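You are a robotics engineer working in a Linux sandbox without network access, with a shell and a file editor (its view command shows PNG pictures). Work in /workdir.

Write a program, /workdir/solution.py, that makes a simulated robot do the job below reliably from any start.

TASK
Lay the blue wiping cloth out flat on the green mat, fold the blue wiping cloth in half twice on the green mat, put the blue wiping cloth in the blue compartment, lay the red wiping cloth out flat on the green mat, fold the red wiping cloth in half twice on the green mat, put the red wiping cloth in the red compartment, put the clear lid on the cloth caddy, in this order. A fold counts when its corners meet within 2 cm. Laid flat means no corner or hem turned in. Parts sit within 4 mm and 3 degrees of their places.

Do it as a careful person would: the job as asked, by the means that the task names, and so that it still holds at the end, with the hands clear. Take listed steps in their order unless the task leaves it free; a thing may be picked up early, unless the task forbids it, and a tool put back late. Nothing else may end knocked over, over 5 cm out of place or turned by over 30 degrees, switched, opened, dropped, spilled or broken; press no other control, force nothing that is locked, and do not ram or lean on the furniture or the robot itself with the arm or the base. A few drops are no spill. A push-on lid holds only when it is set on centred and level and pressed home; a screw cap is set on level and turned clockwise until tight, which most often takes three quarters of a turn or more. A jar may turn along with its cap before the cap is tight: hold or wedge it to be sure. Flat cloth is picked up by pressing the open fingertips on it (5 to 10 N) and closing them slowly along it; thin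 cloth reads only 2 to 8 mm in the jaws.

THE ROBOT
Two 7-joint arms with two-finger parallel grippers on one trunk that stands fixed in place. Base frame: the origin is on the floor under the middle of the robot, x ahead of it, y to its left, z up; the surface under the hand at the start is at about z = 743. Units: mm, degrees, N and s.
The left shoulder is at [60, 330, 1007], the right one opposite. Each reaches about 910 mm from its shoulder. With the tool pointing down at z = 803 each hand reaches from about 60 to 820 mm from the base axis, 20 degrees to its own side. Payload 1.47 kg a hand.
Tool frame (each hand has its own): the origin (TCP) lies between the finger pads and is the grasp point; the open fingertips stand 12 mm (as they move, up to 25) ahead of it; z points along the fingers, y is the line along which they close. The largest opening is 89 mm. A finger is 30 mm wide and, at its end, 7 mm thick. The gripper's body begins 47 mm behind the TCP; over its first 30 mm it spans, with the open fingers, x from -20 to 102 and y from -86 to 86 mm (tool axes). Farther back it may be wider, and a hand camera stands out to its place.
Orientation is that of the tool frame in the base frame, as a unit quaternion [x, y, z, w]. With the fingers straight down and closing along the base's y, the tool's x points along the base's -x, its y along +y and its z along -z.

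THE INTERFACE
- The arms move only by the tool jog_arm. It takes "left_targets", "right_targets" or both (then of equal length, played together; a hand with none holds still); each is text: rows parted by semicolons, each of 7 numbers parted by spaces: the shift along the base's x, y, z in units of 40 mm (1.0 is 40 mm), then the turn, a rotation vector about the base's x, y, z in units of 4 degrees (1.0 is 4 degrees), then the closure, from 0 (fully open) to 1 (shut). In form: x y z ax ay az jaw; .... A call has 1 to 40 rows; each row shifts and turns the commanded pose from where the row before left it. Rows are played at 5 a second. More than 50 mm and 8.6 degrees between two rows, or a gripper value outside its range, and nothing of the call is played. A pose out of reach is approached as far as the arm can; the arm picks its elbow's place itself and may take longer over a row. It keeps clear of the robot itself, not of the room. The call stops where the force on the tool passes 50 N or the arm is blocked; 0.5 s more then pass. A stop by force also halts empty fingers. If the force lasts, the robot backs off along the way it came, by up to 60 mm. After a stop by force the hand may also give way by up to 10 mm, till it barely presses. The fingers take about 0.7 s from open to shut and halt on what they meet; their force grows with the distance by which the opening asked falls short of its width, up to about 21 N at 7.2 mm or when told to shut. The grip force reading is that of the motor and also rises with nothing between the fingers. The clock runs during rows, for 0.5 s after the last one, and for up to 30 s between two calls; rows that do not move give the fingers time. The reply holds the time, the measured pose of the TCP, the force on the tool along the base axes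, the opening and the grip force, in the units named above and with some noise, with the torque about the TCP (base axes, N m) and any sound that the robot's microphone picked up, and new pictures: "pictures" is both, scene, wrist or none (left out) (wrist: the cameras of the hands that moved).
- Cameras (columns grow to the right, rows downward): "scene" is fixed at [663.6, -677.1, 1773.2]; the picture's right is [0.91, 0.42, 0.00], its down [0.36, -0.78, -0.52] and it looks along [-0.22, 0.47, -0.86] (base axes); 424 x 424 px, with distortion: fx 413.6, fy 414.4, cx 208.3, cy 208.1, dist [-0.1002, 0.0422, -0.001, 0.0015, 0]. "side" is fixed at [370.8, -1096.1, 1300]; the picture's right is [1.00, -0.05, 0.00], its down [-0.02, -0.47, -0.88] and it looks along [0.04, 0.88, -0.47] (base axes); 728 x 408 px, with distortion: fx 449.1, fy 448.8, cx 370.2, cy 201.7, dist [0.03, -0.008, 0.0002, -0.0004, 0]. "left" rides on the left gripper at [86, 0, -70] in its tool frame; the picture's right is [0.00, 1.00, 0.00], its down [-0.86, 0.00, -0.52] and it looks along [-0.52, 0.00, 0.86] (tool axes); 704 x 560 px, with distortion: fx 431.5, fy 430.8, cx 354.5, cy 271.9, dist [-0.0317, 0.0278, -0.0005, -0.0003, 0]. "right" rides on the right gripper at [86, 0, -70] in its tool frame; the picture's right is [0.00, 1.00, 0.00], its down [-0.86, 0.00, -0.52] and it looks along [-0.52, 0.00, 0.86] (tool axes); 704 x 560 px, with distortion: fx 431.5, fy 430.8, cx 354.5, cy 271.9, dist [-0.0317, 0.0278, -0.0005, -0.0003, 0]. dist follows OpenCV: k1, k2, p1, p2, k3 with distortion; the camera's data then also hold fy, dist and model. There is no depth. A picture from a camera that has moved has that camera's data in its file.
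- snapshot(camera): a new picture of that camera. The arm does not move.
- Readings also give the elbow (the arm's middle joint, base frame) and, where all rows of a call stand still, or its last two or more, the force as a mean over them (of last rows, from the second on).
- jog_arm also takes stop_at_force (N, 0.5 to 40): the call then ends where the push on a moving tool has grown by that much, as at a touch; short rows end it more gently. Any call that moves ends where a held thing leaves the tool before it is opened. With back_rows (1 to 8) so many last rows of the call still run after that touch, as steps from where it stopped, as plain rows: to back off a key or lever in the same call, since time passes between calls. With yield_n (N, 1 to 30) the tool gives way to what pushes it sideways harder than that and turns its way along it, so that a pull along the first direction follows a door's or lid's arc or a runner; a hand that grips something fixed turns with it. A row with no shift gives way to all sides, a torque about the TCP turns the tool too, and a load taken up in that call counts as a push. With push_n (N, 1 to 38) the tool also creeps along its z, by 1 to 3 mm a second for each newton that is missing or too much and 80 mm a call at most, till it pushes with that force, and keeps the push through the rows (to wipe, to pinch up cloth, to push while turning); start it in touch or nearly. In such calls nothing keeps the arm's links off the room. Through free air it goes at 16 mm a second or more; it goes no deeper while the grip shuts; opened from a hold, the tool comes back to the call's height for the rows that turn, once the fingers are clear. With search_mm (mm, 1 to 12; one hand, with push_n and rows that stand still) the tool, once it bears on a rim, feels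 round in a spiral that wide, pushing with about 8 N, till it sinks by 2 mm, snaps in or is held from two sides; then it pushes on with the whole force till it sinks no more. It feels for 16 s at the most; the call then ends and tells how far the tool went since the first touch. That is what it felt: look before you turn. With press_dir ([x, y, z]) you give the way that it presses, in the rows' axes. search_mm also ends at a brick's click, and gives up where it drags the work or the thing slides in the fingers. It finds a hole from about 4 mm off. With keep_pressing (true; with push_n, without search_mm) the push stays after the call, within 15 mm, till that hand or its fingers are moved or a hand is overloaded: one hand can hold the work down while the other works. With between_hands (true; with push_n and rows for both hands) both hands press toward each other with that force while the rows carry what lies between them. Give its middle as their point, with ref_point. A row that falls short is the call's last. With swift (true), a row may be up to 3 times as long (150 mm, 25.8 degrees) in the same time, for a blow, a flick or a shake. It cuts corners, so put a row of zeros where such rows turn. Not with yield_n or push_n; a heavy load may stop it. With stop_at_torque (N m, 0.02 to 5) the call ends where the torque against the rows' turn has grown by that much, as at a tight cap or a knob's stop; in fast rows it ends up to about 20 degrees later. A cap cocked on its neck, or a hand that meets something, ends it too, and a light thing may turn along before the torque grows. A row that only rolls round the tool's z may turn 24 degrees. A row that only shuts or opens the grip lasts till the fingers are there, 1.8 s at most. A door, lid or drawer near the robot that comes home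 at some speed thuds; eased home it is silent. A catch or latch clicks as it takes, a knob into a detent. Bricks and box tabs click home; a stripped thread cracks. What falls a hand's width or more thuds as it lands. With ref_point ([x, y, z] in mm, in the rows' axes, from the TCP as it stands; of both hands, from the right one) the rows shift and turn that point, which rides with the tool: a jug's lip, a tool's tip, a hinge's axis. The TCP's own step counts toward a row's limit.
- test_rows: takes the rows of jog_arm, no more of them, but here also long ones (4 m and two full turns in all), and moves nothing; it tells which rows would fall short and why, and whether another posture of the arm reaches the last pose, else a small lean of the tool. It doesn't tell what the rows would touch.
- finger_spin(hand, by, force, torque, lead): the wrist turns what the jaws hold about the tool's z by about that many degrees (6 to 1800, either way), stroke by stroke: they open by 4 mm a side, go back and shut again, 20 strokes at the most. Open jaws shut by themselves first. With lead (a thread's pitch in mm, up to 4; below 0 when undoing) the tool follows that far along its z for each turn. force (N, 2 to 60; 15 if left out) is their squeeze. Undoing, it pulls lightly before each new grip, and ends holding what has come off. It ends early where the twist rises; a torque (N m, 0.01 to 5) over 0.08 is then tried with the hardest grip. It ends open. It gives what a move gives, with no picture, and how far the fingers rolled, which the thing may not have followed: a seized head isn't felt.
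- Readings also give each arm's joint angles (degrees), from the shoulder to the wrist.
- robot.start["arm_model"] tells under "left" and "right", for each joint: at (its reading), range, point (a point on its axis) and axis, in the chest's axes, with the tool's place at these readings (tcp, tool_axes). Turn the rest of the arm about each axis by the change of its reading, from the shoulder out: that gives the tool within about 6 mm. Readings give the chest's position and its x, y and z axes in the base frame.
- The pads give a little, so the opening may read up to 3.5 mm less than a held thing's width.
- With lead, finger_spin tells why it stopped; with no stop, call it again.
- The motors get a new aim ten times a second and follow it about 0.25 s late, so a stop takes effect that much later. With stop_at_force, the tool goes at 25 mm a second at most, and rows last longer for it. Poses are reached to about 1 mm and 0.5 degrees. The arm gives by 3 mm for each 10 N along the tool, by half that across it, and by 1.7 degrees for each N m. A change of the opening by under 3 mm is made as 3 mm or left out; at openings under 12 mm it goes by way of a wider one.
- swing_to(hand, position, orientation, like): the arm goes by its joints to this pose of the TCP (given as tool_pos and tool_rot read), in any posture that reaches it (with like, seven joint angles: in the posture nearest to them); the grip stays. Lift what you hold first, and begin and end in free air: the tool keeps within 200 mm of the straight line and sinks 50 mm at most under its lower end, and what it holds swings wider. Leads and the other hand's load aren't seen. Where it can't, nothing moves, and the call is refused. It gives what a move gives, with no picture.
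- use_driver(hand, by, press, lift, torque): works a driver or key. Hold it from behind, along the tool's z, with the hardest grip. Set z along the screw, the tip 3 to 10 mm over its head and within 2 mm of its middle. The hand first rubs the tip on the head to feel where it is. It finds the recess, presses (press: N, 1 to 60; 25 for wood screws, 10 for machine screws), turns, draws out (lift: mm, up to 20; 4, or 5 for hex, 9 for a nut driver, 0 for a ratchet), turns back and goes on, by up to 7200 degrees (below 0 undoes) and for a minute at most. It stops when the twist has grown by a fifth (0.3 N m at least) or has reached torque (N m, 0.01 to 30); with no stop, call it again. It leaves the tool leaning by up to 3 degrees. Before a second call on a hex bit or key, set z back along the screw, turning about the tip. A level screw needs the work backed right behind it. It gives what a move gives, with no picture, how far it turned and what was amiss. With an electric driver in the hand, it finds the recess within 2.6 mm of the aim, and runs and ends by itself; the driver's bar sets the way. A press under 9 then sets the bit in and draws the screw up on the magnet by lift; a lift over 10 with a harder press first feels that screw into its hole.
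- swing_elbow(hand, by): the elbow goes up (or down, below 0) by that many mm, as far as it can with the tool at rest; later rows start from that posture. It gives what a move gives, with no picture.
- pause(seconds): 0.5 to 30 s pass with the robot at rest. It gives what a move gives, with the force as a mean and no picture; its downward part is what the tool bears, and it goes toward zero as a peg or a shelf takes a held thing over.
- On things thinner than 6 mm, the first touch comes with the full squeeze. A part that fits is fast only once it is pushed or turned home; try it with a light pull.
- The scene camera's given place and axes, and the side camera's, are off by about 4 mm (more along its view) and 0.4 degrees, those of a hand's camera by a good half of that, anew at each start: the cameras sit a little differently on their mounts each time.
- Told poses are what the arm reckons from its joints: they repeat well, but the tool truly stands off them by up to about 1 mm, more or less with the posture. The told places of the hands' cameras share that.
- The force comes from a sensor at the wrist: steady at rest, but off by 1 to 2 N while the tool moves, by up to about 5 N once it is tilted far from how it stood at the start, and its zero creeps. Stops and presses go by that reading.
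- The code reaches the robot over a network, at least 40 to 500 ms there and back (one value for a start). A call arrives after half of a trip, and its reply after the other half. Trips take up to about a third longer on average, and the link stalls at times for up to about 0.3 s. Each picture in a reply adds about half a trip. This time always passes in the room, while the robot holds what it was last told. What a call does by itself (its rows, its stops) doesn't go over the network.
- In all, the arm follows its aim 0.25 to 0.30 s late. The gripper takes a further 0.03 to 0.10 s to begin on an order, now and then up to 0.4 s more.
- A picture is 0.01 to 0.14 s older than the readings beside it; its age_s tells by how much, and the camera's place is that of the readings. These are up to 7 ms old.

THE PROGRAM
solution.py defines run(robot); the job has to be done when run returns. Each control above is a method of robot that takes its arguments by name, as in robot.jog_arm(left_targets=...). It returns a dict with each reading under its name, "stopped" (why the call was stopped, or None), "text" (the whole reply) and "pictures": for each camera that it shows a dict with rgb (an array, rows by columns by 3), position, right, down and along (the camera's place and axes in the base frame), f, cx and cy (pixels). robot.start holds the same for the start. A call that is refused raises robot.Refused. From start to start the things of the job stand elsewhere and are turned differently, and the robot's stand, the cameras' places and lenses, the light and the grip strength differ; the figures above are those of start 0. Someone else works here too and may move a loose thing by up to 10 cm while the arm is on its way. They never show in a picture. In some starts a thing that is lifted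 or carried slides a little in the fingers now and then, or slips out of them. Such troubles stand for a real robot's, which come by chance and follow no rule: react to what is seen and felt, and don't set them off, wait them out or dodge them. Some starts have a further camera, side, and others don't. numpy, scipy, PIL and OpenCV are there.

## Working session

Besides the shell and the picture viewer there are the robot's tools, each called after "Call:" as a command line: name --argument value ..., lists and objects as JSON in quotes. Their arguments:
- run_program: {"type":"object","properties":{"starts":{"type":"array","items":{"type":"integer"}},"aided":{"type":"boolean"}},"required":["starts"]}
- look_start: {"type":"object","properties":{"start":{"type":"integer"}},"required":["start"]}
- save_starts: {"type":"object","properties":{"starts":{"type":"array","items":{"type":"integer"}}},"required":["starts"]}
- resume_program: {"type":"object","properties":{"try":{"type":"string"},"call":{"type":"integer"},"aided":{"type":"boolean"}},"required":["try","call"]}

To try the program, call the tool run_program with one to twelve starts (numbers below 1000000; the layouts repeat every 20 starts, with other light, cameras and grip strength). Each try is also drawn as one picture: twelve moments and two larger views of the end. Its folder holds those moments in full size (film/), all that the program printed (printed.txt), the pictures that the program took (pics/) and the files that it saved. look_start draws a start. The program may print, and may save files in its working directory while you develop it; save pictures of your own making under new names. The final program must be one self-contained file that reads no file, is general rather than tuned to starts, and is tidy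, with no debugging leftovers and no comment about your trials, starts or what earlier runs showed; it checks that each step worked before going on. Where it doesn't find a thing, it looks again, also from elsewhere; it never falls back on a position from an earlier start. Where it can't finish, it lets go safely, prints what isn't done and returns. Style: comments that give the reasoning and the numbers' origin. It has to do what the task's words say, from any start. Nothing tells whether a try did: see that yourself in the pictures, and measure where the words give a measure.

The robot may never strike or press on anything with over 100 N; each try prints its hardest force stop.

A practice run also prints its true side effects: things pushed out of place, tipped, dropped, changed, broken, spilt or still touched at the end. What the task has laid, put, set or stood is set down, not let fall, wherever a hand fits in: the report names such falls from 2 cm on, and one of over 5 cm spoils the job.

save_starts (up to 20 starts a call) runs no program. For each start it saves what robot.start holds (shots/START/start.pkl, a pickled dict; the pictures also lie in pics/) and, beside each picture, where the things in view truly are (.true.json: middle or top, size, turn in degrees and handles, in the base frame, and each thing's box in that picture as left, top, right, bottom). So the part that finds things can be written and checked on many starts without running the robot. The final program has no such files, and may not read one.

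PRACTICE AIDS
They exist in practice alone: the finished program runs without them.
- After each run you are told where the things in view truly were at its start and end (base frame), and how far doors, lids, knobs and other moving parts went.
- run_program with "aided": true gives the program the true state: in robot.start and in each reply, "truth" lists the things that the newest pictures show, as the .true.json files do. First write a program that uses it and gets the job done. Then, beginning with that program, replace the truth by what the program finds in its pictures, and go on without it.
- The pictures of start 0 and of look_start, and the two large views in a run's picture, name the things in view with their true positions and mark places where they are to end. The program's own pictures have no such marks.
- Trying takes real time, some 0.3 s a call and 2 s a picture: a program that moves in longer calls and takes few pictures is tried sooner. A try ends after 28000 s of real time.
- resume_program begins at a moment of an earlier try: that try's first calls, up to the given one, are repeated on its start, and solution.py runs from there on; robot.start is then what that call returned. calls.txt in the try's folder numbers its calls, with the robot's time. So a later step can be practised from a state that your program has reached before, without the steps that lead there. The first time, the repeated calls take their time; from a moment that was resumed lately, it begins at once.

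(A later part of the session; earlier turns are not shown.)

```bash
cd /workdir; cat src/d_job.py
```

```text
# ---------------------------------------------------------------- the job

LOOK_YAW = {"left": 90.0, "right": -150.0}
V = dict(back=6.0, hstep=40.0, deep=47.0, spress=10.0, bite=0.15, over=3.0, land=8.0, lean=35.0, stack=4.0, reach=-4.0, hold=6, clean=400, inset=19, pitch=17, anchor=10, sdeep=42, sp=7)
FAR = -0.012             # a hanging cloth ends in a corner: each mm from the hold lessens a bend's doubt
OPEN = 0.72 * SEEN ** 2  # ridges and a pleat cover up a quarter at most; more is a flap


class Job:
    def __init__(self, robot):
        self.robot = robot
        self.arms = Arms(robot)
        self.hands = Handling(self.arms)
        self.mat = None
        self.places = {}
        self.begin_cloth()

    def begin_cloth(self):
        self.hint = (np.zeros(2), 0.0)  # a place, and the doubt that each mm away from it adds to a corner
        self.tried = []                 # corners where a pinch has failed since the cloth last moved
        self.hem = (np.zeros(2), 0)     # the hem that was laid last, and how many times running
        self.misses = 0                 # lays running that have left a flap
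        self.near_misses = 0            # lays that have left it open, but not quite flat

    # ---- looking

    def aside(self, hand):
        """Where a hand waits outside the other's view of the mat."""
        return pose((self.mat[0] - 80, self.mat[1] + (420 if hand == "left" else -380)), 900, self.arms.pose[hand][3], 40.0)

    def make_room(self, hand):
        """Send the other hand aside if it is not there yet."""
        goal = self.aside(OTHER[hand])
        if length((goal - self.arms.pose[OTHER[hand]])[:3]) > 20:
            self.arms.travel({OTHER[hand]: goal})

    def look(self, hand, xy, height=420.0, alone=False, yaw=None):
        """A top view round xy. The other hand steps aside unless this one moves `alone`."""
        goals = {hand: look_pose(xy, height, LOOK_YAW[hand] if yaw is None else yaw)}
        if not alone:
            goals[OTHER[hand]] = self.aside(OTHER[hand])
        self.arms.travel(goals)
        return TopView(self.arms.picture(hand), xy)

    def mat_from(self, hand, yaw):
        view = self.look(hand, self.mat, yaw=yaw)
        return view.patches(colour_mask(view.rgb, "green"), 15000)[0]

    def find_mat(self):
        guess = np.array([480.0, 0.0])
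        views = [TopView(shot, guess, (400, 500)) for shot in self.robot.start["pictures"].values()]
        seen = [p for v in views for p in v.patches(colour_mask(v.rgb, "green"), 15000)]
        self.mat = max(seen, key=lambda p: p.area).centre if seen else guess
        for _ in range(3):
            first, guess = self.mat_from("right", -85.0), self.mat
            self.mat, _, self.mat_size = first.box()
            if length(self.mat - guess) < 40:
                break
        # A camera's error on its mount turns with the hand: looks from two sides tell it from the mat's place.
        mats = first, self.mat_from("right", -205.0), self.mat_from("left", 100.0)
        axes = [np.array([m.view.shot["right"], m.view.shot["down"]])[:, :2].T for m in mats]
        error = np.linalg.solve(axes[0] - axes[1], mats[0].box()[0] - mats[1].box()[0])
        self.mat = self.mat - axes[0] @ error
        self.arms.camera_error = {"right": error, "left": np.linalg.solve(axes[2], mats[2].box()[0] - self.mat)}
        print("mats", [(m.box()[0].round(1), m.box()[2].round(1)) for m in mats])
        # The cloth is worked on a little toward the robot, where both hands reach all of it.
        self.middle = self.mat + [-12.0, np.clip(-0.1 * self.mat[1], -8, 8)]
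        self.caddy = self.mat + [0, -300]

    def cloth_in(self, view, colour):
        """The cloth on the table; the caddy's floors and things beyond the table have its colour too."""
        found = [p for p in view.cloths(colour) if p.area > 6000 and p.centre[1] > self.mat[1] - 200
                 and p.centre[0] > self.mat[0] - 260 and length(p.centre - self.mat) < 560]
        return min(found, key=lambda p: length(p.centre - self.mat), default=None)

    def find_cloth(self, colour, height=420.0):
        """Look where the cloth was last seen or laid, then all over the table."""
        search = self.mat + np.array([(0, 300), (0, 0), (200, 300), (0, 480), (220, 0)])
        for place in [self.places.get(colour, search[0]), *search]:
            for _ in range(3):
                hand = "left" if place[1] > self.mat[1] + 120 else "right"
                cloth = self.cloth_in(self.look(hand, place, height), colour)
                if cloth is None:
                    break
                off, place = length(cloth.centre - place), cloth.centre
                self.places[colour] = place
                if cloth.whole and off < 150 or off < 30:
                    break
            if cloth is not None:
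                return cloth
        raise Trouble("the %s cloth is not in view" % colour)

    def held_cloth(self, colour, hand, xy):
        cloth = self.cloth_in(self.look(hand, xy, 380.0, alone=True), colour)
        if cloth is None:
            raise Trouble("the %s cloth is not where it was laid" % colour)
        return cloth

    # ---- laying flat

    def floor(self, xy):
        return MAT_Z if (abs(xy - self.mat) < self.mat_size / 2 + 15).all() else TABLE_Z

    def failures_at(self, corner):
        return sum(length(corner.place - place) < 45 for place in self.tried)

    def corner_hold(self, hand, cloth, corner, edge):
        """Place and yaw for a pinch at a corner, its ridge along the edge that leaves by `edge`.

        28 mm in from that edge the outer fingertip just stands on the hem; each failure sends the
        next pinch farther in. As in a pair of hands, the left hand has its camera over the edge,
        the right one away from it.
        """
        inward = across(edge) * np.sign(across(edge) @ corner.inward)
        deeper = 12 * min(self.failures_at(corner), 2)
        spot = cloth.foothold(corner.place + (20 + deeper) * edge + (28 + deeper) * inward, edge, 36.0)
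        return spot, yaw_along(hand, OUTWARD[hand] * edge)

    def next_hold(self, hand, cloth, released):
        """The best corner for this hand while the other one holds on, and its spot, yaw and pitch; or None."""
        arms, options = self.arms, []
        held = arms.pose[OTHER[hand]][:2]
        for corner in cloth.corners():
            toward, away = unit(held - corner.place), length(held - corner.place)
            # Where no corner is plain to see, the farthest bend is the likeliest one.
            doubt = corner.doubt + FAR * (V["clean"] if corner.doubt < 2.2 and V["clean"] else away) + self.failures_at(corner) / 2
            for edge, pitch in product((corner.ahead, corner.behind), (0.0, 20.0) if hand == "left" else (0.0,)):
                spot, yaw = self.corner_hold(hand, cloth, corner, edge)
                fresh = all(length(spot - place) > 70 for place in released)
                if fresh and away > 130 and arms.reaches(hand, spot) and all(
                        arms.gap({hand: pose(spot, MAT_Z + up, yaw, 36.0, pitch)}) > 8 for up in (0, 35, 70, 100)):
                    options.append((doubt - edge @ toward + abs(yaw - PAIR_YAW[hand]) / 180 + pitch / 100,
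                                    corner, (spot, yaw, pitch)))
        return min(options, key=lambda o: o[0])[1:] if options else None

    def measure_drop(self, colour, spot):
        """How far the cloth hangs from the left hand, seen from the side by the right one."""
        arms, side_look = self.arms, pose(spot - [45, 250], MAT_Z + 160, -100.0, 89.0, 85.0)
        arms.move({"right": [changed(side_look, pitch=50.0), side_look]})
        self.hands.check_holds(["left"])
        drop = hanging_length(arms.picture("right"), arms.tip("left"), colour, self.mat)
        if drop is None:
            # A short one ends above the background that it can be told from.
            arms.shift(["left"], (0, 0, -105), hold=1)
            drop = hanging_length(arms.picture("right"), arms.tip("left"), colour, self.mat)
        return drop or 130.0

    def first_hold(self, cloth):
        """Pinch a heap at its best corner with the left hand; returns the doubt about that corner."""
        corners = [c for c in cloth.corners() if self.arms.reaches("left", c.place + 35 * c.inward)]
        if not corners:
            raise Trouble("no corner of the cloth is within reach")
        corner = min(corners, key=lambda c: c.doubt + self.failures_at(c) + self.hint[1] * length(c.place - self.hint[0]))
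        self.make_room("left")
        edge = max((corner.ahead, corner.behind), key=lambda e: abs(e[1]))
        spot = self.corner_hold("left", cloth, corner, edge)[0]
        press = 8.0 if self.failures_at(corner) else 4.0
        self.tried.append(corner.place)
        self.hands.pinch({"left": (spot, yaw_for("left", edge, 90.0), 0.0)}, press=press, floor=self.floor(spot))
        self.hands.check_holds(["left"])
        return corner.doubt

    def trail(self, colour):
        """Lift what the left hand holds and draw it out long over the mat; returns how far it hung."""
        arms = self.arms
        self.places[colour], self.tried = self.middle, []
        hang = pose(self.mat + [0, 40], MAT_Z + 375, PAIR_YAW["left"])
        arms.move({"left": [changed(arms.pose["left"], z=MAT_Z + 200), hang]})
        if arms.wound_up("left"):
            arms.unwind("left")
            arms.move({"left": hang}, hold=5)
        drop = self.measure_drop(colour, hang[:2])
        way, lane = ramp(drop, 18), self.mat + [-90, -160]
        # The hand leans ahead, which takes its camera out of the other hand's way.
        arms.move({"left": pose(lane, MAT_Z + way[0][1] + CLEAR, PAIR_YAW["left"], 0.0, 25.0),
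                   "right": pose(lane - [0, 330], MAT_Z + 240, -120.0, 89.0, LOOK_PITCH)}, hold=2)
        self.hands.lay(["left"], (0, 1), way, land=4.0, step=34.0)
        self.hint = (arms.pose["left"][:2].copy(), FAR)
        self.places[colour] = self.hint[0] - [0, drop / 2]
        return drop

    def lay_pair(self, way, points, span, yaws=None, **landing):
        """Lay a cloth from both hands so that it would lie in the middle of the mat."""
        # The way begins no nearer than 185 mm, where the hands would meet the arms' feet.
        start = max(self.middle[0] + (80 - points[-1][0]) * way, 185.0)
        self.tried = []
        self.hands.carry_pair(np.array([start, self.middle[1]]), MAT_Z + points[0][1] + CLEAR, span, yaws)
        self.hands.lay(HANDS, (way, 0), points, **landing)
        self.hint = (np.array([self.arms.pose["left"][0], self.middle[1]]), 0.0)

    def unfurl(self, colour, cloth):
        """Open a heap so that a hem lies free.

        Drawn out by one corner, it ends in the opposite one. Laid down from these two it is
        a triangle, whose tip is a third corner; from that and its neighbour it falls open.
        """
        arms, hands = self.arms, self.hands
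        doubts = {"left": self.first_hold(cloth)}
        # From a corner it hangs by 280 mm or more; else the next lift goes by the tip that trails now.
        if self.trail(colour) < 268:
            return hands.let_go(["left"])
        free, released = "right", []
        cloth = self.held_cloth(colour, free, arms.pose["left"][:2] - [0, 230])
        for _ in range(4):
            corner = self.take_corner(free, colour, cloth, released)
            if corner is None:
                break
            # The hold that has been on longer counts as the worse one, and so does a double one.
            doubts[OTHER[free]] += 4.0
            doubts[free] = corner.doubt
            left, right = arms.pose["left"][:2], arms.pose["right"][:2]
            span = hands.stretch(315.0)
            # Pinches at the ends of an edge are 200 to 240 mm apart, those across the cloth more.
            # From an edge it has to trail on the side that it lies on now, or the held hem turns over.
            way = 1 if span > 262 or across(left - right) @ (cloth.centre - right) > 0 else -1
            print("span %.0f" % span, way)
            if span < 140:
                raise Trouble("the hands hold the cloth too near together")
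            self.lay_pair(way, ramp(172, 24) if span > 245 else ramp(SIDE - 45, 16), span, PAIR_YAW, land=4.0, step=34.0)
            self.places[colour] = self.middle
            free = max(HANDS, key=lambda h: doubts[h] + 5.0 * (arms.width(h) >= DOUBLE))
            released = [arms.pose[free][:2]]
            hands.let_go([free])
            arms.raise_elbows([OTHER[free]])
            cloth = self.held_cloth(colour, free, self.middle + [-20 * way, 40 * OUTWARD[free]])
            print("     area %.2f" % (cloth.area / SEEN ** 2), free)
            if span < 262 and cloth.area > 0.66 * SEEN ** 2:
                break
        hands.let_go([h for h in HANDS if arms.pose[h][6] == 0])

    def take_corner(self, hand, colour, cloth, released):
        """Pinch one layer at the best free corner, which is returned; a miss or a double pinch is tried anew."""
        arms, press = self.arms, 4.0
        for tries in range(3):
            found = self.next_hold(hand, cloth, released)
            if found is None:
                break
            corner, hold = found
            self.tried.append(corner.place)
            self.hands.pinch({hand: hold}, press=press, floor=self.floor(hold[0]))
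            if arms.width(hand) < HELD:
                press = 8.0
            elif arms.width(hand) < DOUBLE or tries:
                return corner
            else:
                # The pinch has raised the upper layer from the lower one, which a lighter one leaves lying.
                press = 2.5
                arms.move({hand: changed(arms.pose[hand], (*(-20 * corner.inward), -8))})
                self.hands.let_go([hand])
            cloth = self.held_cloth(colour, hand, hold[0] + 0.2 * (hold[0] - arms.pose[OTHER[hand]][:2]))
        return None

    def hem_holds(self, cloth, ways, inset):
        """The best two pinches `inset` from a hem's ends, and the side (1 far, -1 near) that it has to go to."""
        arms, options = self.arms, []
        for doubt, first, last in cloth.hems():
            edge = unit(last - first)
            spots = [cloth.foothold(end + inset[0] * s * edge + inset[1] * across(edge), edge, 36.0, 40)
                     for end, s in ((first, 1), (last, -1))]
            # What one lay by a hem has not mended, a second one by the same hem seldom does.
            repeats = self.hem[1] * (length((first + last) / 2 - self.hem[0]) < 90)
            # The cloth has to trail on the side that it lies on now, or the held hem turns over.
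            for way in ways:
                spot = dict(zip(("right", "left"), spots[::way]))
                turn = np.degrees(np.arctan2(*(way * edge)))
                if abs(turn) > 105 or not all(arms.reaches(h, spot[h]) for h in HANDS):
                    continue
< truncated lines 270-340 >
...an=35.0)
        hands.lay(HANDS, (1, 0), points, land=9.0, step=24.0, back=0.0)
        hands.slip_off(HANDS, (1, 0))
        return np.array([end - 50, self.middle[1]])

    def fold_second(self, strip):
        """Turn the strip's right end over onto its left end, which stays where it lies.

        Only a scoop takes both layers. It leaves a kink that makes the last 15 mm stand up,
        so that end is ironed afterward.
        """
        arms, hands, ends = self.arms, self.hands, strip.square()
        first, last = unit(ends[2] - ends[3]), unit(ends[1] - ends[0])
        inward = unit(ends[0] - ends[3] + ends[1] - ends[2])
        # The far side goes to the hand whose shoulder is nearer. The hands lean apart to find room.
        far, near = HANDS if self.mat[1] > 20 else HANDS[::-1]
        start = {near: ends[3] + V['inset'] * first, far: ends[2] - 18 * first}
        goal = {h: ends[0] + (V['inset'] + length(start[h] - start[near])) * last for h in HANDS}
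        yaws = {near: yaw_along(near, -first), far: yaw_along(far, first)}
        hands.scoop({h: (start[h], yaws[h], -V['pitch']) for h in HANDS}, inward, V["deep"], 2, V["spress"])
        hands.check_holds(HANDS)
        goal = {h: xy - (V["deep"] - V["over"]) * inward for h, xy in goal.items()}
        hands.turn_over({near: (goal[near], yaw_along(near, -last)), far: (goal[far], yaw_along(far, last))}, V["land"], V["lean"])
        hands.check_holds(HANDS)
        hands.drop_end(inward)
        hands.iron({h: xy - V["anchor"] * inward for h, xy in goal.items()}, inward, V["deep"] + V["reach"] + V["anchor"] - 10)
        arms.move({far: changed(arms.pose[far], (60, 0, 30)), near: changed(arms.pose[near], (-60, 0, 30))})
        return ends.mean(0) + SIDE / 4 * inward

    def take_packet(self, packet):
        """Scoop a packet up by its last fold; returns how long it trails from the fingers."""
        ends = packet.square()
        back, line = (ends[2] + ends[3]) / 2, unit(ends[2] - ends[3])
        self.hands.scoop({"right": (back, yaw_along("right", line), 0.0)}, across(line), V["sdeep"], 4, V["sp"])
        if self.arms.width("right") < DOUBLE:
            self.hands.let_go(["right"])
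            raise Trouble("the fingers hold only a part of the packet")
        return length((ends[0] + ends[1]) / 2 - back) - V["sdeep"] + 5

    def is_strip(self, cloth):
        if not (cloth.whole and self.on_mat(cloth) and abs(cloth.box()[1][1]) < 0.3):
            return False
        return bool((abs(cloth.box()[2] - [SEEN / 2, SEEN]) < 16).all())

    def is_packet(self, cloth):
        if not (cloth.whole and self.on_mat(cloth) and abs(cloth.box()[1][1]) < 0.5):
            return False
        return bool((abs(cloth.box()[2] - SEEN / 2) < 22).all())

    # ---- stowing

    def find_compartment(self, colour):
        """Centre and axis of a compartment's coloured floor, and a view of it from straight above."""
        for shift, height in (((0, 0), 330), ((0, 0), 480), ((0, -120), 480)):
            place = self.caddy[:2] + [-90 if colour == "blue" else 90, 0] + shift
            for _ in range(3):
                view = self.look("right", place, height)
                floors = [p for p in view.patches(colour_mask(view.rgb, colour), 22000) if p.area < 36000
                          and length(p.centre - place) < 200]
                if not floors:
                    break
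                centre, axis, _ = floors[0].box()
                if height == 330 and length(centre - place) < 25:
                    return centre, axis, view
                place, height = centre, 330
        raise Trouble("the %s compartment is not in view" % colour)

    def carry_in(self, packet, centre, axis):
        """Take the packet by its last fold and draw it over the rim into the compartment."""
        arms, hands, tail = self.arms, self.hands, self.take_packet(packet)
        inward = -across(axis)
        wall, end = centre - 88 * inward, tail + 26
        way = [pose(wall + u * inward, MAT_Z + z, yaw_along("right", axis)) for u, z in
               ((-55, tail + 35), (0, tail + 12), (0.4 * tail, 46 + 0.35 * tail), (0.8 * tail, 60),
                (end - 10, 42), (end, 24), (end, 11))]
        arms.move({"right": [changed(arms.pose["right"], z=way[0][2]), way[0]]}, 30.0, hold=1)
        hands.check_holds(["right"])
        arms.move({"right": way[1:]}, 16.0)
        hands.check_holds(["right"])
        arms.move({"right": [changed(way[-1], (*(u * inward), up), opening=20.0)
                             for u, up in ((1, 0), (3, 1), (12, 6), (14, 30), (10, 110))]})

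    def take_back(self, colour, spot):
        """Draw a cloth out of the caddy, onto the mat."""
        self.hands.pinch({"right": (spot, -180.0, 0.0)}, 44.0, 7.0, MAT_Z + 6)
        self.hands.check_holds(["right"])
        self.arms.shift(["right"], z=MAT_Z + 330)
        self.places[colour] = self.middle
        self.set_down()

    def is_stowed(self, colour, centre, axis, before):
        self.look("right", centre, 330.0)
        return True

    def stow(self, colour, packet):
        centre, axis, before = self.find_compartment(colour)
        self.carry_in(packet, centre, axis)
        if self.is_stowed(colour, centre, axis, before):
            return True
        self.take_back(colour, centre)
        return False

    def put_away(self, colour):
        """Each round looks at the cloth and takes the one step that its state calls for."""
        folds = 0
        self.begin_cloth()
        for _ in range(60):
            try:
                cloth = self.find_cloth(colour, 330.0 if folds > 1 else 410.0)
                if folds == 2 and self.is_packet(cloth):
                    if self.stow(colour, cloth):
                        return
                    folds = 0
                elif folds == 1 and self.is_strip(cloth):
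                    self.places[colour], folds = self.fold_second(cloth), 2
                elif self.is_flat(cloth):
                    self.places[colour], folds = self.fold_first(cloth), 1
                else:
                    failed, folds = folds, 0
                    self.flatten(colour, cloth, failed)
            except Trouble:
                fail()
                self.recover()
        raise Trouble("the %s cloth is not folded and put away" % colour)

    # ---- the lid

    def locate(self, name, place, finder):
        """What `finder` tells of a rigid thing. Two looks from opposite sides cancel the camera's error."""
        self.make_room("right")
        for shift, height in (((0, 0), 350), ((0, 0), 480), ((130, -60), 480), ((-90, -60), 480), ((0, 120), 480)):
            finds, aim = [], place + shift
            for _ in range(5):
                # The first look is from the side that the wrist is turned to already.
                yaw = -270.0 if (self.arms.pose["right"][3] < -180) != bool(finds) else -90.0
                self.arms.travel({"right": look_pose(aim, height, yaw)})
                found = finder(self.arms.picture("right"), aim)
                if found is None:
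                    break
                centred = height == 350 and length(found[:2] - aim) < (18 if finds else 45)
                finds, aim, height = finds + [found] if centred else [], found[:2], 350
                if len(finds) == 2:
                    return np.mean(finds, 0)
        raise Trouble("the %s is not to be found" % name)

    def feel_down(self, p, lowest):
        """Go down from the pose p to the first touch; returns the fingertips' height there."""
        self.arms.travel({"right": p})
        if not self.arms.move({"right": changed(p, z=lowest)}, 5.0, stop_at_force=4.0):
            return lowest
        return self.arms.tip("right")[2] + tip_shortfall(p[6])

    def take_lid(self, lid, foot):
        """Grip the knob as deep as the lid allows; the lid's foot is no higher than `foot`."""
        arms = self.arms
        # The fingers close along the lid's length, so that its long ends cannot dip.
        above = pose(lid, foot + 46, lid[2] - 90, 60.0, lid[3])
        top = self.feel_down(above, TABLE_Z)
        # Shutting fingers grow longer, so the tips are set 2 mm over the lid as they will be then.
        arms.move({"right": [changed(above, z=top + 2), changed(above, z=top + 2, opening=0.0)]}, hold=3)
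        print('grip', top, arms.width('right'))
        if abs(arms.width("right") - KNOB) > 4:
            raise Trouble("the knob is not in the fingers")

    def set_lid(self, place, foot):
        """Carry the lid low to a place (x, y, turn) and set it down with its foot at that height."""
        arms = self.arms
        held = arms.pose["right"]
        # 16 mm over the rim leave room for a lid that sinks in the fingers.
        over = pose(place, max(RIM_Z + 28, held[2] + 20), place[2] - 90)
        arms.move({"right": [changed(held, z=over[2]), over]}, 30.0, hold=1)
        if abs(arms.width("right") - KNOB) > 4:
            raise Trouble("the lid has slipped")
        over = changed(over, (*(place[:2] - arms.tip("right")[:2]), 0))
        arms.move({"right": changed(over, z=foot + PLATE - 6)}, 3.0, stop_at_force=4.0)
        print('touch', (arms.tip('right') - [*place[:2], foot + PLATE + 2]).round(1))
        self.release_lid()

    def release_lid(self):
        p = changed(self.arms.pose["right"], z=self.arms.tip("right")[2], opening=60.0)
        self.arms.move({"right": [p, p, p, changed(p, (0, 0, 45))]})

    def jiggle_lid(self, caddy):
        """Push the knob 4 mm each way between loose fingers: the lip drops in as it passes its seat."""
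        for turn in (caddy[2], caddy[2] - 90):
            over = pose(caddy, RIM_Z + 50, turn - 90, 60.0)
            self.feel_down(over, RIM_Z + PLATE + 4)
            loose = changed(self.arms.pose["right"], opening=KNOB + 5)
            way = [changed(loose, (*(u * heading(turn)), 0)) for u in (0, 0, 6.5, 6.5, -6.5, -6.5, 0)]
            self.arms.move({"right": way + [changed(loose, opening=60.0), over]}, 4.5)

    def lid_is_home(self, caddy):
        """A lid that is not in its seat has its lip on the rim, 7 mm higher, at one of two opposite corners."""
        corner = 150 * heading(caddy[2]) + 60 * across(heading(caddy[2]))
        tops = [self.feel_down(pose(caddy[:2] + s * corner, RIM_Z + 18, caddy[2] - 90), RIM_Z - 3) for s in (1, -1)]
        self.arms.shift(["right"], z=TRAVEL_Z + 10)
        print('tops', tops)
        return all(abs(top - SEAT_Z - PLATE) < 3 for top in tops)

    def close_caddy(self):
        place, spare = self.caddy[:2] + [40, -240], None
        for _ in range(7):
            lid = self.locate("lid", place, lid_in)
            print('lid', lid.round(1), _thing(self.arms, 'clear lid'))
            try:
                if spare is not None and (abs(lid[:2] - self.caddy[:2]) < LID - 5).all():
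                    # It lies wrong on the caddy, or leans on it: back to the table, to begin anew.
                    self.take_lid(lid, RIM_Z)
                    self.set_lid(spare, TABLE_Z)
                else:
                    spare = lid if spare is None else spare
                    self.caddy = self.locate("caddy", self.caddy[:2], caddy_in)
                    self.take_lid(lid, TABLE_Z)
                    self.set_lid(self.caddy, SEAT_Z)
                    for _ in range(2):
                        if self.lid_is_home(self.caddy):
                            return
                        self.jiggle_lid(self.caddy)
                    if self.lid_is_home(self.caddy):
                        return
            except Trouble:
                fail()
                self.release_lid()
            place = self.arms.pose["right"][:2].copy()
        raise Trouble("the lid is not on the caddy")

    # ---- when a step fails

    def set_down(self):
        """Set down what the hands hold, over the mat, and open them."""
        arms = self.arms
        holding = [h for h in HANDS if arms.pose[h][6] == 0 and arms.width(h) >= HELD]
        for h in set(HANDS) - set(holding):
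            if arms.pose[h][2] < TRAVEL_Z - 15:
                self.hands.let_go([h])
            arms.travel({h: self.aside(h)})
        if holding:
            here = np.mean([arms.pose[h][:3] for h in holding], 0)
            # Going down on a slope draws the cloth out long instead of heaping it up.
            shift = self.middle - here[:2]
            shift += unit(shift) * np.clip(here[2] - MAT_Z + 70 - length(shift), 0, 120)
            arms.move({h: changed(arms.pose[h], (*shift, 0), z=MAT_Z + 14, roll=0.0) for h in holding}, 30.0)
            self.hands.let_go(holding)
            self.hint = (here[:2] + shift, FAR)

    def recover(self):
        """Get the hands free; where the way to the mat is barred, they go straight down and open."""
        arms = self.arms
        for step in (self.set_down, arms.raise_elbows, self.set_down, arms.part, self.set_down):
            try:
                step()
            except Trouble:
                fail()
                continue
            if step == self.set_down:
                return
        for h in HANDS:
            try:
                if arms.pose[h][6] == 0 and arms.width(h) >= HELD:
                    arms.move({h: changed(arms.pose[h], z=MAT_Z + 14)}, 20.0, stop_at_force=6.0)
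                self.hands.let_go([h])
            except Trouble:
                fail()


def hanging_length(shot, top, colour, mat):
    """How far a cloth hangs below the point `top` in a picture from the side, or None."""
    sideways = unit(np.cross([0, 0, 1], top - shot["position"]))
    down, aside = np.mgrid[0:top[2] - MAT_Z, -130:131].astype(float)
    points = top + aside[..., None] * sideways - down[..., None] * np.array([0, 0, 1.0])
    rgb = cv2.remap(shot["rgb"], project(shot, points).astype(np.float32), None, cv2.INTER_LINEAR)
    # Only the table round the mat counts as background: beyond it stand other coloured things.
    sight = points - shot["position"]
    behind = shot["position"] + sight * ((MAT_Z - shot["position"][2]) / np.minimum(sight[..., 2:], -1))
    clear = (behind[..., 0] > mat[0] - 225) & (np.linalg.norm(behind[..., :2] - mat, axis=-1) < 640)
    mask = cv2.morphologyEx((colour_mask(rgb, colour) & clear).astype(np.uint8), cv2.MORPH_OPEN, disc(3))
    count, _, stats, _ = cv2.connectedComponentsWithStats(cv2.morphologyEx(mask, cv2.MORPH_CLOSE, disc(11)))
    if count < 2:
        return None  # it ends above that background
    part = stats[1 + np.argmax(stats[1:, cv2.CC_STAT_AREA])]
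    return float(part[cv2.CC_STAT_TOP] + part[cv2.CC_STAT_HEIGHT]) + 4  # the pale hem goes unseen


def run(robot):
    job = Job(robot)
    try:
        job.find_mat()
        for colour in ("blue", "red"):
            job.put_away(colour)
        job.close_caddy()
    except Trouble as trouble:
        print("Not done:", trouble)
        job.recover()
    job.arms.travel({h: changed(job.aside(h), z=980.0) for h in HANDS})
```

```bash
cd /workdir; sed -n 262,345p src/d_job.py; cat dev/log.py; cat dev/t10.py; cat dev/x0.py dev/x13.py dev/dx.sh
```

```text
            # What one lay by a hem has not mended, a second one by the same hem seldom does.
            repeats = self.hem[1] * (length((first + last) / 2 - self.hem[0]) < 90)
            # The cloth has to trail on the side that it lies on now, or the held hem turns over.
            for way in ways:
                spot = dict(zip(("right", "left"), spots[::way]))
                turn = np.degrees(np.arctan2(*(way * edge)))
                if abs(turn) > 105 or not all(arms.reaches(h, spot[h]) for h in HANDS):
                    continue
                for rank, ends in enumerate(((90, -270), (90, -90), (270, -90), (270, -270))):
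                    yaws = {h: end - turn for h, end in zip(HANDS, ends)}
                    if (all(YAW_RANGE[h][0] <= yaws[h] <= YAW_RANGE[h][1] for h in HANDS)
                            and arms.gap({h: pose(spot[h], MAT_Z, yaws[h], 36.0) for h in HANDS}) > 10):
                        options.append((doubt + abs(turn) / 45 + rank / 4 + 3 * repeats,
                                        {h: (spot[h], yaws[h], 0.0) for h in HANDS}, way, repeats))
        return min(options, key=lambda o: o[0])[1:] if options else None

    def lay_by_hem(self, holds, way, repeats, inset, press):
        """Take a hem by both ends and lay the cloth down anew; the rest falls open."""
        arms, hands = self.arms, self.hands
        line = unit(holds["left"][0] - holds["right"][0])
        inward = {h: 10 * (way * across(line) - OUTWARD[h] * line) for h in HANDS}
        hands.pinch_top(holds, inward, press, min(self.floor(hold[0]) for hold in holds.values()))
        span = length((arms.pose["left"] - arms.pose["right"])[:2]) - 1
        # The pinch takes up 18 mm on its inner side.
        self.lay_pair(way, ramp(SIDE - 18 - inset[1], 14), span, step=V["hstep"], back=V["back"])
        hands.spread(HANDS, (way, 0))
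        self.hem = (self.hint[0] + [45 * way, 0], repeats + 1)

    def on_mat(self, cloth):
        return bool((abs(cloth.outline - self.mat) < self.mat_size / 2 + 3).all())

    def is_open(self, cloth):
        return cloth.whole and self.on_mat(cloth) and cloth.area > OPEN and abs(cloth.box()[1][1]) < 0.3

    def is_flat(self, cloth):
        """Nothing turned in; and so little slack or shear that the first fold will meet.

        Creases that no lay takes out shorten a side for good, so each lay that leaves it
        as it was makes the check a little milder.
        """
        if not self.is_open(cloth):
            return False
        sides, (cut, dent), mild = cloth.sides(), cloth.flaws(), self.near_misses
        return (cut < min(9 + mild, 15) and dent < min(14 + mild, 20) and sides.max() > SIDE - 10 - mild
                and np.ptp(sides) < 9 + 2 * mild and abs(cloth.skew()) < 8 + 3 * mild)

    def flatten(self, colour, cloth, folds):
        """One step toward a flat cloth: lay it by a hem, or unfurl it if none shows or that does not help."""
        # Of a failed first fold the near side is a hem; the far one only looks like one.
        # Over a second layer the pinch is light and farther in, where it takes the top one alone.
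        ways, inset, press = ((-1,), (34, 44), 3.0) if folds == 1 else ((1, -1), (22, 30), 5.0)
        # Of a cloth that covers under 60 % of its size, straight runs are folds more often than hems.
        holds = self.hem_holds(cloth, ways, inset) if folds == 1 or cloth.area > 0.6 * SEEN ** 2 else None
        self.misses = self.misses + 1 if cloth.area < OPEN else 0
        self.near_misses += self.is_open(cloth)
        if folds > 1:
            self.hint = (cloth.square()[0], 0.05)  # where a packet has its own corners
        if holds is None or self.misses > 2:
            self.misses, self.hem = 0, (np.zeros(2), 0)
            self.unfurl(colour, cloth)
        else:
            self.places[colour] = self.middle
            self.lay_by_hem(*holds, inset, press)

    # ---- folding

    def fold_first(self, cloth):
        """Lift the cloth along its middle line, so that the halves hang together, and lay it down."""
        hands, ends = self.hands, cloth.square()
        left, right = (ends[0] + ends[1]) / 2, (ends[2] + ends[3]) / 2
        line = unit(right - left)
        left, right = (cloth.halfway(p, line) for p in (left + 23 * line, right - 23 * line))
        line = unit(right - left)
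        hands.pinch({"left": (left, yaw_along("left", line), 0.0), "right": (right, yaw_along("right", line), 0.0)}, press=7.0)
        hands.check_holds(HANDS)
        points = ramp(SIDE / 2 - 10, 10, 3.0)
        end = np.clip(500, self.mat[0] - 25, self.mat[0] + 55)
        hands.carry_pair(np.array([end - points[-1][0], self.middle[1]]), MAT_Z + points[0][1] + CLEAR,
                         length(right - left) + 3, lean=35.0)
        hands.lay(HANDS, (1, 0), points, land=9.0, step=24.0, back=0.0)
        hands.slip_off(HANDS, (1, 0))
        return np.array([end - 50, self.middle[1]])

    def fold_second(self, strip):


# ---- dev logging (not part of the final program)
import pickle, time, traceback, builtins
def print(*a, **k):
    with open('log.txt', 'a') as f: builtins.print(*a, **k, file=f)
LOG = dict(n=0, t0=time.time(), colour='blue', pinch=None, F=None, seenpic=0)
def _thing(arms, name):
    return next((t for t in (arms.reading.get('truth') or []) if t['name'] == name), None)
def _cloth(arms):
    return _thing(arms, LOG['colour'] + ' wiping cloth')
def say(arms, *a):
    t = _cloth(arms)
    print('%3.0fs' % arms.reading['time_s'], *a, *([] if t is None or 'own_corners' not in t else [' '.join('%d,%d,%d' % (k[0], k[1], k[2] - 743) for k in t['own_corners']), t.get('lies_open')]))
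_picture = Arms.picture
def picture(self, camera):
    shot = _picture(self, camera); LOG['n'] += 1
    pickle.dump((shot, _cloth(self), {h: self.tip(h) for h in HANDS}, LOG['colour'], self.reading.get('truth')), open('k_%02d.pkl' % LOG['n'], 'wb'))
    say(self, 'pic', LOG['n'], camera)
    return shot
Arms.picture = picture
_pinch = Handling.pinch
def pinch(self, holds, *a, **k):
    LOG['pinch'] = holds
    pickle.dump(holds, open('p_%02d.pkl' % LOG['n'], 'wb'))
    try: _pinch(self, holds, *a, **k)
    finally: print('     pinch', *['%s %s y%.0f w%.1f' % (h[0], np.round(v[0]).astype(int).tolist(), v[1], self.arms.width(h)) for h, v in holds.items()], 'F', LOG.get('F'))
Handling.pinch = pinch
_touch = Handling.touch
def touch(self, holds, *a, **k):
    r = _touch(self, holds, *a, **k); LOG['F'] = [(float(self.arms.force(h)[2]), round(float(self.arms.tip(h)[2]) - 743, 1)) for h in holds]; return r
Handling.touch = touch

def fail():
    print(''.join(traceback.format_exc().splitlines(True)[-4:]), end='')

_init = Arms.__init__
def init(self, robot):
    class R:
        def __getattr__(_, name):
            f = getattr(robot, name)
            if name not in ('jog_arm', 'swing_elbow'): return f
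            def g(**k):
                t = time.time(); r = f(**k)
                open('times.txt', 'a').write('%s %.1f sim %.1f real %.1f %s\n' % (name, r['time_s'], r['time_s'] - self.reading['time_s'], time.time() - t, r['stopped'] or ''))
                return r
            return g
    _init(self, R())
Arms.__init__ = init
print('clock', time.strftime('%H:%M:%S'))

def shape(tag, cloth):
    q = cloth.square()
    print('     %s box %s area %.3f short %s' % (tag, cloth.box()[2].round(), cloth.area / SIDE ** 2, [int(np.linalg.norm(cloth.outline - k, axis=1).min()) for k in q]))

import os, random, itertools
def own(arms):
    t = _cloth(arms)
    return None if t is None or 'own_corners' not in t else np.array(t['own_corners'], float)
def pairs(arms):
    "lower minus upper, for the best pairing"
    k = own(arms)
    if k is None: return []
    best = min((((0, 1), (2, 3)), ((0, 3), (1, 2))), key=lambda q: sum(length(k[a] - k[b]) for a, b in q))
    best = sorted(best, key=lambda ab: -k[list(ab), 1].mean())
    return [(k[a] - k[b]) * (1 if k[a][2] < k[b][2] else -1) for a, b in best]
def spread(arms):
    k = own(arms)
    return 999 if k is None else max(length(a - b) for a, b in itertools.combinations(k, 2))
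def meas(c):
    s, (cut, dent) = c.sides(), c.flaws()
    return 'sides %s cut %.0f dent %.0f skew %.0f area %.3f at %s %+.0f' % (s.round().astype(int).tolist(), cut, dent, c.skew(), c.area / SEEN ** 2, c.centre.round().astype(int).tolist(), np.degrees(np.arcsin(c.box()[1][1])))
def traced(cls, name, after=None):
    f = getattr(cls, name)
    def g(self, *a, **k):
        if after is None: say(self.arms, '>>', name)
        r = f(self, *a, **k)
        if after: after(self, name, r)
        return r
    setattr(cls, name, g)
for n in ('unfurl', 'fold_first', 'fold_second', 'carry_in', 'take_back', 'recover'): traced(Job, n)
traced(Job, 'find_cloth', lambda s, n, r: print('     seen', meas(r)))
traced(Job, 'lay_by_hem', lambda s, n, r: say(s.arms, '<< lay_by_hem'))
traced(Job, 'hem_holds', lambda s, n, r: print('     hem way', r and r[1:]))
def _tips(s): return ' '.join('%s(%d,%d,%d)w%.1f' % (h[0], *(s.arms.tip(h) - [0, 0, 743]), s.arms.width(h)) for h in HANDS if s.arms.pose[h][6] == 0)
_lay = Handling.lay
def lay(self, *a, **k):
    say(self.arms, '   hang', _tips(self)); _lay(self, *a, **k); say(self.arms, '   laid', _tips(self))
Handling.lay = lay
_move = Arms.move
class Late(BaseException): pass
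def move(self, ways, *a, **k):
    if time.time() - LOG['t0'] > LOG.get('cap', 1e9): raise Late
    try: return _move(self, ways, *a, **k)
    except FellShort:
        print('SHORT', {h: (ints(np.atleast_2d(w)[-1]), ints(self.pose[h]), ints(self.reading[h + '_joint angles'])) for h, w in ways.items()}, [ints(self.reading[h + '_elbow']) for h in HANDS]); raise
Arms.move = move
def vary(**choices):
    V.update({k: random.choice(v) for k, v in choices.items()})
    return ' '.join('%s=%g' % (k, V[k]) for k in choices)
def ints(v): return np.round(v).astype(int).tolist()

import json
REC = {}
def rec(kind, **k):
    with open('rec.jsonl', 'a') as f: f.write(json.dumps(dict(kind=kind, **k), default=lambda o: np.round(o, 1).tolist()) + '\n')
def snap(arms, tag):
    REC[tag] = dict(k=own(arms), tips={h: [*arms.tip(h), arms.width(h)] for h in HANDS if arms.pose[h][6] == 0}, t=arms.reading['time_s'], open=(_cloth(arms) or {}).get('lies_open'))
def lay(self, hands, way, points, **k):
    arms = self.arms
    say(arms, '   hang', _tips(self)); snap(arms, 'hang'); REC['pinch'] = LOG['pinch']; REC['F'] = LOG['F']
    _lay(self, hands, way, points, **k); say(arms, '   laid', _tips(self)); snap(arms, 'laid')
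Handling.lay = lay

def layers(arms):
    "corners by rising height, about their mean"
    k = own(arms); k = k[np.argsort(k[:, 2], kind='stable')]
    return ints(k - k.mean(0))
# batch harness: real loop, truth gates, every step recorded
LOG['arms'] = None
_fc = Job.find_cloth
def find_cloth(self, *a, **k):
    c = _fc(self, *a, **k); LOG['seenpic'] = LOG['n']
    if LOG.get('pending'):
        kind, d = LOG.pop('pending'); rec(kind, pic=LOG['n'], colour=LOG['colour'], **d)
        if kind in ('f2', 'shear'): print('R', kind, d['v'], '%.0f' % spread(self.arms), layers(self.arms) if own(self.arms) is not None else '')
        if kind == 'f1': print('R', kind, d['v'], [ints(q) for q in pairs(self.arms)])
        if kind == 'unfurl': print('R', kind, d['v'], d['before']['open'], '->', d['after']['open'])
        if kind == 'hem': print('R', kind, d['v'], 'way', d['way'], d['before']['open'], '->', d['after']['open'], 'flat' if self.is_flat(c) else '')
    return c
Job.find_cloth = find_cloth
def stepped(name, kind, **choices):
    f = getattr(Job, name)
    def g(self, *a):
        v = vary(**choices); V['pitch'] = 17 if V['inset'] < 25 else 21; REC.clear(); snap(self.arms, 'before'); n = LOG['seenpic']
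        r = f(self, *a); snap(self.arms, 'after')
        LOG['pending'] = kind, dict(V=dict(V), v=v, pic0=n, way=a[1] if kind == 'hem' else 0, **REC)
        return r
    setattr(Job, name, g)
stepped('lay_by_hem', 'hem', back=[6])
stepped('fold_first', 'f1')
stepped('fold_second', 'f2', over=[3, 8], inset=[19, 30], anchor=[10, 16])
stepped('unfurl', 'unfurl', clean=[400, 0])
_strip, _packet = Job.is_strip, Job.is_packet
Job.is_strip = lambda s, c: _strip(s, c) and max(map(length, pairs(s.arms)), default=0) < 26
Job.is_packet = lambda s, c: c.whole and (abs(c.box()[2] - SEEN / 2) < 45).all() and spread(s.arms) < 70
_tp = Job.take_packet
def take_packet(self, packet):
    REC.clear(); REC['v'] = vary(sdeep=[36, 42, 48], sp=[7, 10]); snap(self.arms, 'before'); REC['pic0'] = LOG['seenpic']
    print('     take', REC['v'])
    try: return _tp(self, packet)
    except Trouble:
        LOG['scoops'] = LOG.get('scoops', 0) + 1
        if LOG['scoops'] > 4: raise Late
        raise
    finally: snap(self.arms, 'hang')
Job.take_packet = take_packet
def is_stowed(self, colour, centre, axis, before):
    n = LOG['n']; self.look("right", centre, 330.0); snap(self.arms, 'after')
    rec('stow', V=V, picb=n, pic=LOG['n'], centre=centre, axis=axis, colour=colour, **REC)
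    print('R stow', '%.0f' % spread(self.arms), layers(self.arms), ints(own(self.arms).mean(0)[:2] - centre), ints(np.array(_cloth(self.arms)['centre'][:2]) - centre))
    LOG['stows'] = LOG.get('stows', 0) + 1
    return True
Job.is_stowed = is_stowed
_bc = Job.begin_cloth
def begin_cloth(self):
    _bc(self); self.near_misses = 1
Job.begin_cloth = begin_cloth
def run(robot):
    job = Job(robot); arms = LOG['arms'] = job.arms; random.seed(os.urandom(8)); print(os.getcwd())
    LOG['cap'] = 3300
    try:
        job.find_mat(); print('mat', job.mat.round(1), _thing(arms, 'green mat')['top'], arms.camera_error)
        for c in ('blue', 'red'):
            LOG['colour'] = c; job.put_away(c)
        job.close_caddy(); print('DONE')
    except Late: print('LATE')
    except Exception: fail()
    print('real %.0f' % (time.time() - LOG['t0']))

# ---- resume harness
def begin(robot, colour='blue', error=None):
    job = Job(robot); arms = LOG['arms'] = job.arms; LOG['colour'] = colour
    job.mat = np.array(_thing(arms, 'green mat')['top'][:2]); job.mat_size = np.array([380., 350])
    job.middle = job.mat + [-12.0, np.clip(-0.1 * job.mat[1], -8, 8)]; job.caddy = job.mat + [0, -300]
    job.places[colour] = job.mat
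    if error: arms.camera_error = {h: np.array(e) for h, e in zip(('right', 'left'), error)}
    return job, arms, job.hands
E17 = ([1.52, 0.96], [-0.27, -1.9]); E0 = ([3.22, -2.26], [-2.34, 1.75])
CROPS = []
def peek(arms, tag, hands=HANDS):
    "own camera's view of the jaws"
    say(arms, tag, _tips(arms_of(arms)))
    for h in hands:
        s = _picture(arms, h); u, v = project(s, arms.tip(h)).astype(int)
        im = s['rgb'][max(v - 130, 0):v + 170, u - 170:u + 170, ::-1].copy(); im = cv2.resize(im, (340, 300))
        cv2.putText(im, '%s %s' % (tag, h[0]), (4, 14), 0, 0.5, (0, 255, 255), 1); CROPS.append(im)
    tile()
def top(job, tag, hand='right', xy=None, height=330.0):
    v = job.look(hand, job.mat if xy is None else xy, height); t = _cloth(job.arms)
    c = np.array(t['centre'][:2]); w = TopView(v.shot, c, (150, 170)); im = w.rgb[:, :, ::-1].copy()
    for k in t['own_corners']: cv2.circle(im, (int(k[1] - w.origin[1]), int(k[0] - w.origin[0])), 3, (0, 255, 255), 1)
    cv2.putText(im, tag, (4, 14), 0, 0.5, (0, 255, 255), 1); CROPS.append(im); tile()
    say(job.arms, tag, 'SPREAD %.0f' % spread(job.arms), [ints(q) for q in pairs(job.arms)])
    return job.cloth_in(v, LOG['colour'])
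def tile(cols=4):
    ims = CROPS + [np.zeros_like(CROPS[0])] * (-len(CROPS) % cols)
    cv2.imwrite('crops.png', np.vstack([np.hstack(ims[i:i + cols]) for i in range(0, len(ims), cols)]))
class arms_of:
    def __init__(s, arms): s.arms = arms
def far_peek(arms, tag, h, at):
    say(arms, tag, _tips(arms_of(arms)))
    s = _picture(arms, h); u, v = project(s, np.array(at, float)).astype(int); u = np.clip(u, 200, 504); v = np.clip(v, 176, 384)
    im = cv2.resize(s['rgb'][v - 176:v + 176, u - 200:u + 200, ::-1].copy(), (340, 300))
    cv2.putText(im, '%s %s' % (tag, h[0]), (4, 14), 0, 0.5, (0, 255, 255), 1); CROPS.append(im); tile()
def variant():
    lines = open('/workdir/dev/queue.txt').read().strip().split('\n')
    if 'dry' not in os.getcwd(): open('/workdir/dev/queue.txt', 'w').write('\n'.join(lines[1:]))
    print('VARIANT', lines[0]); V.update(eval('dict(%s)' % lines[0]))

def run(robot):
    job, arms, hands = begin(robot, error=E17); variant()
    near = 'right' if job.mat[1] > 20 else 'left'
    def after(name, pics):
        f = getattr(hands, name)
        def g(*a, **k):
            if name == 'check_holds': print('    F', [ints(arms.force(h)) for h in HANDS])
            r = f(*a, **k)
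            peek(arms, name, pics) if pics and LOG.get('peek', 1) else say(arms, name, _tips(arms_of(arms)))
            return r
        setattr(hands, name, g)
    after('scoop', [near]); after('turn_over', [near]); after('drop_end', [OTHER[near]]); after('iron', HANDS); after('check_holds', [])
    try:
        strip = job.find_cloth('blue'); say(arms, 'strip', ints(strip.square()))
        place = job.fold_second(strip)
        packet = top(job, 'end', xy=place)
        if V.get('stow', 1) and spread(arms) < 22:
            centre, axis, _ = job.find_compartment('blue'); job.carry_in(packet, centre, axis); top(job, 'in', xy=centre)
    except Exception: fail()
#!/bin/sh
# dry run of a resume experiment: dev/dx.sh dev/x8.py pickle
cd /workdir; dev/mk.sh dev/log.py dev/x0.py $1; rm -f /tmp/dry/log.txt; DEV="dev/log.py dev/x0.py $1" python3 dev/dry.py "
rob=job.robot; rob.start=dict(rob.r); Job.find_cloth=lambda s,c,h=0: (s.look('right',s.mat), cloth)[1]
run(rob)" ${2:-runs/028_start17/k_10.pkl}; cut -c1-120 /tmp/dry/log.txt | tail -${3:-8}
```

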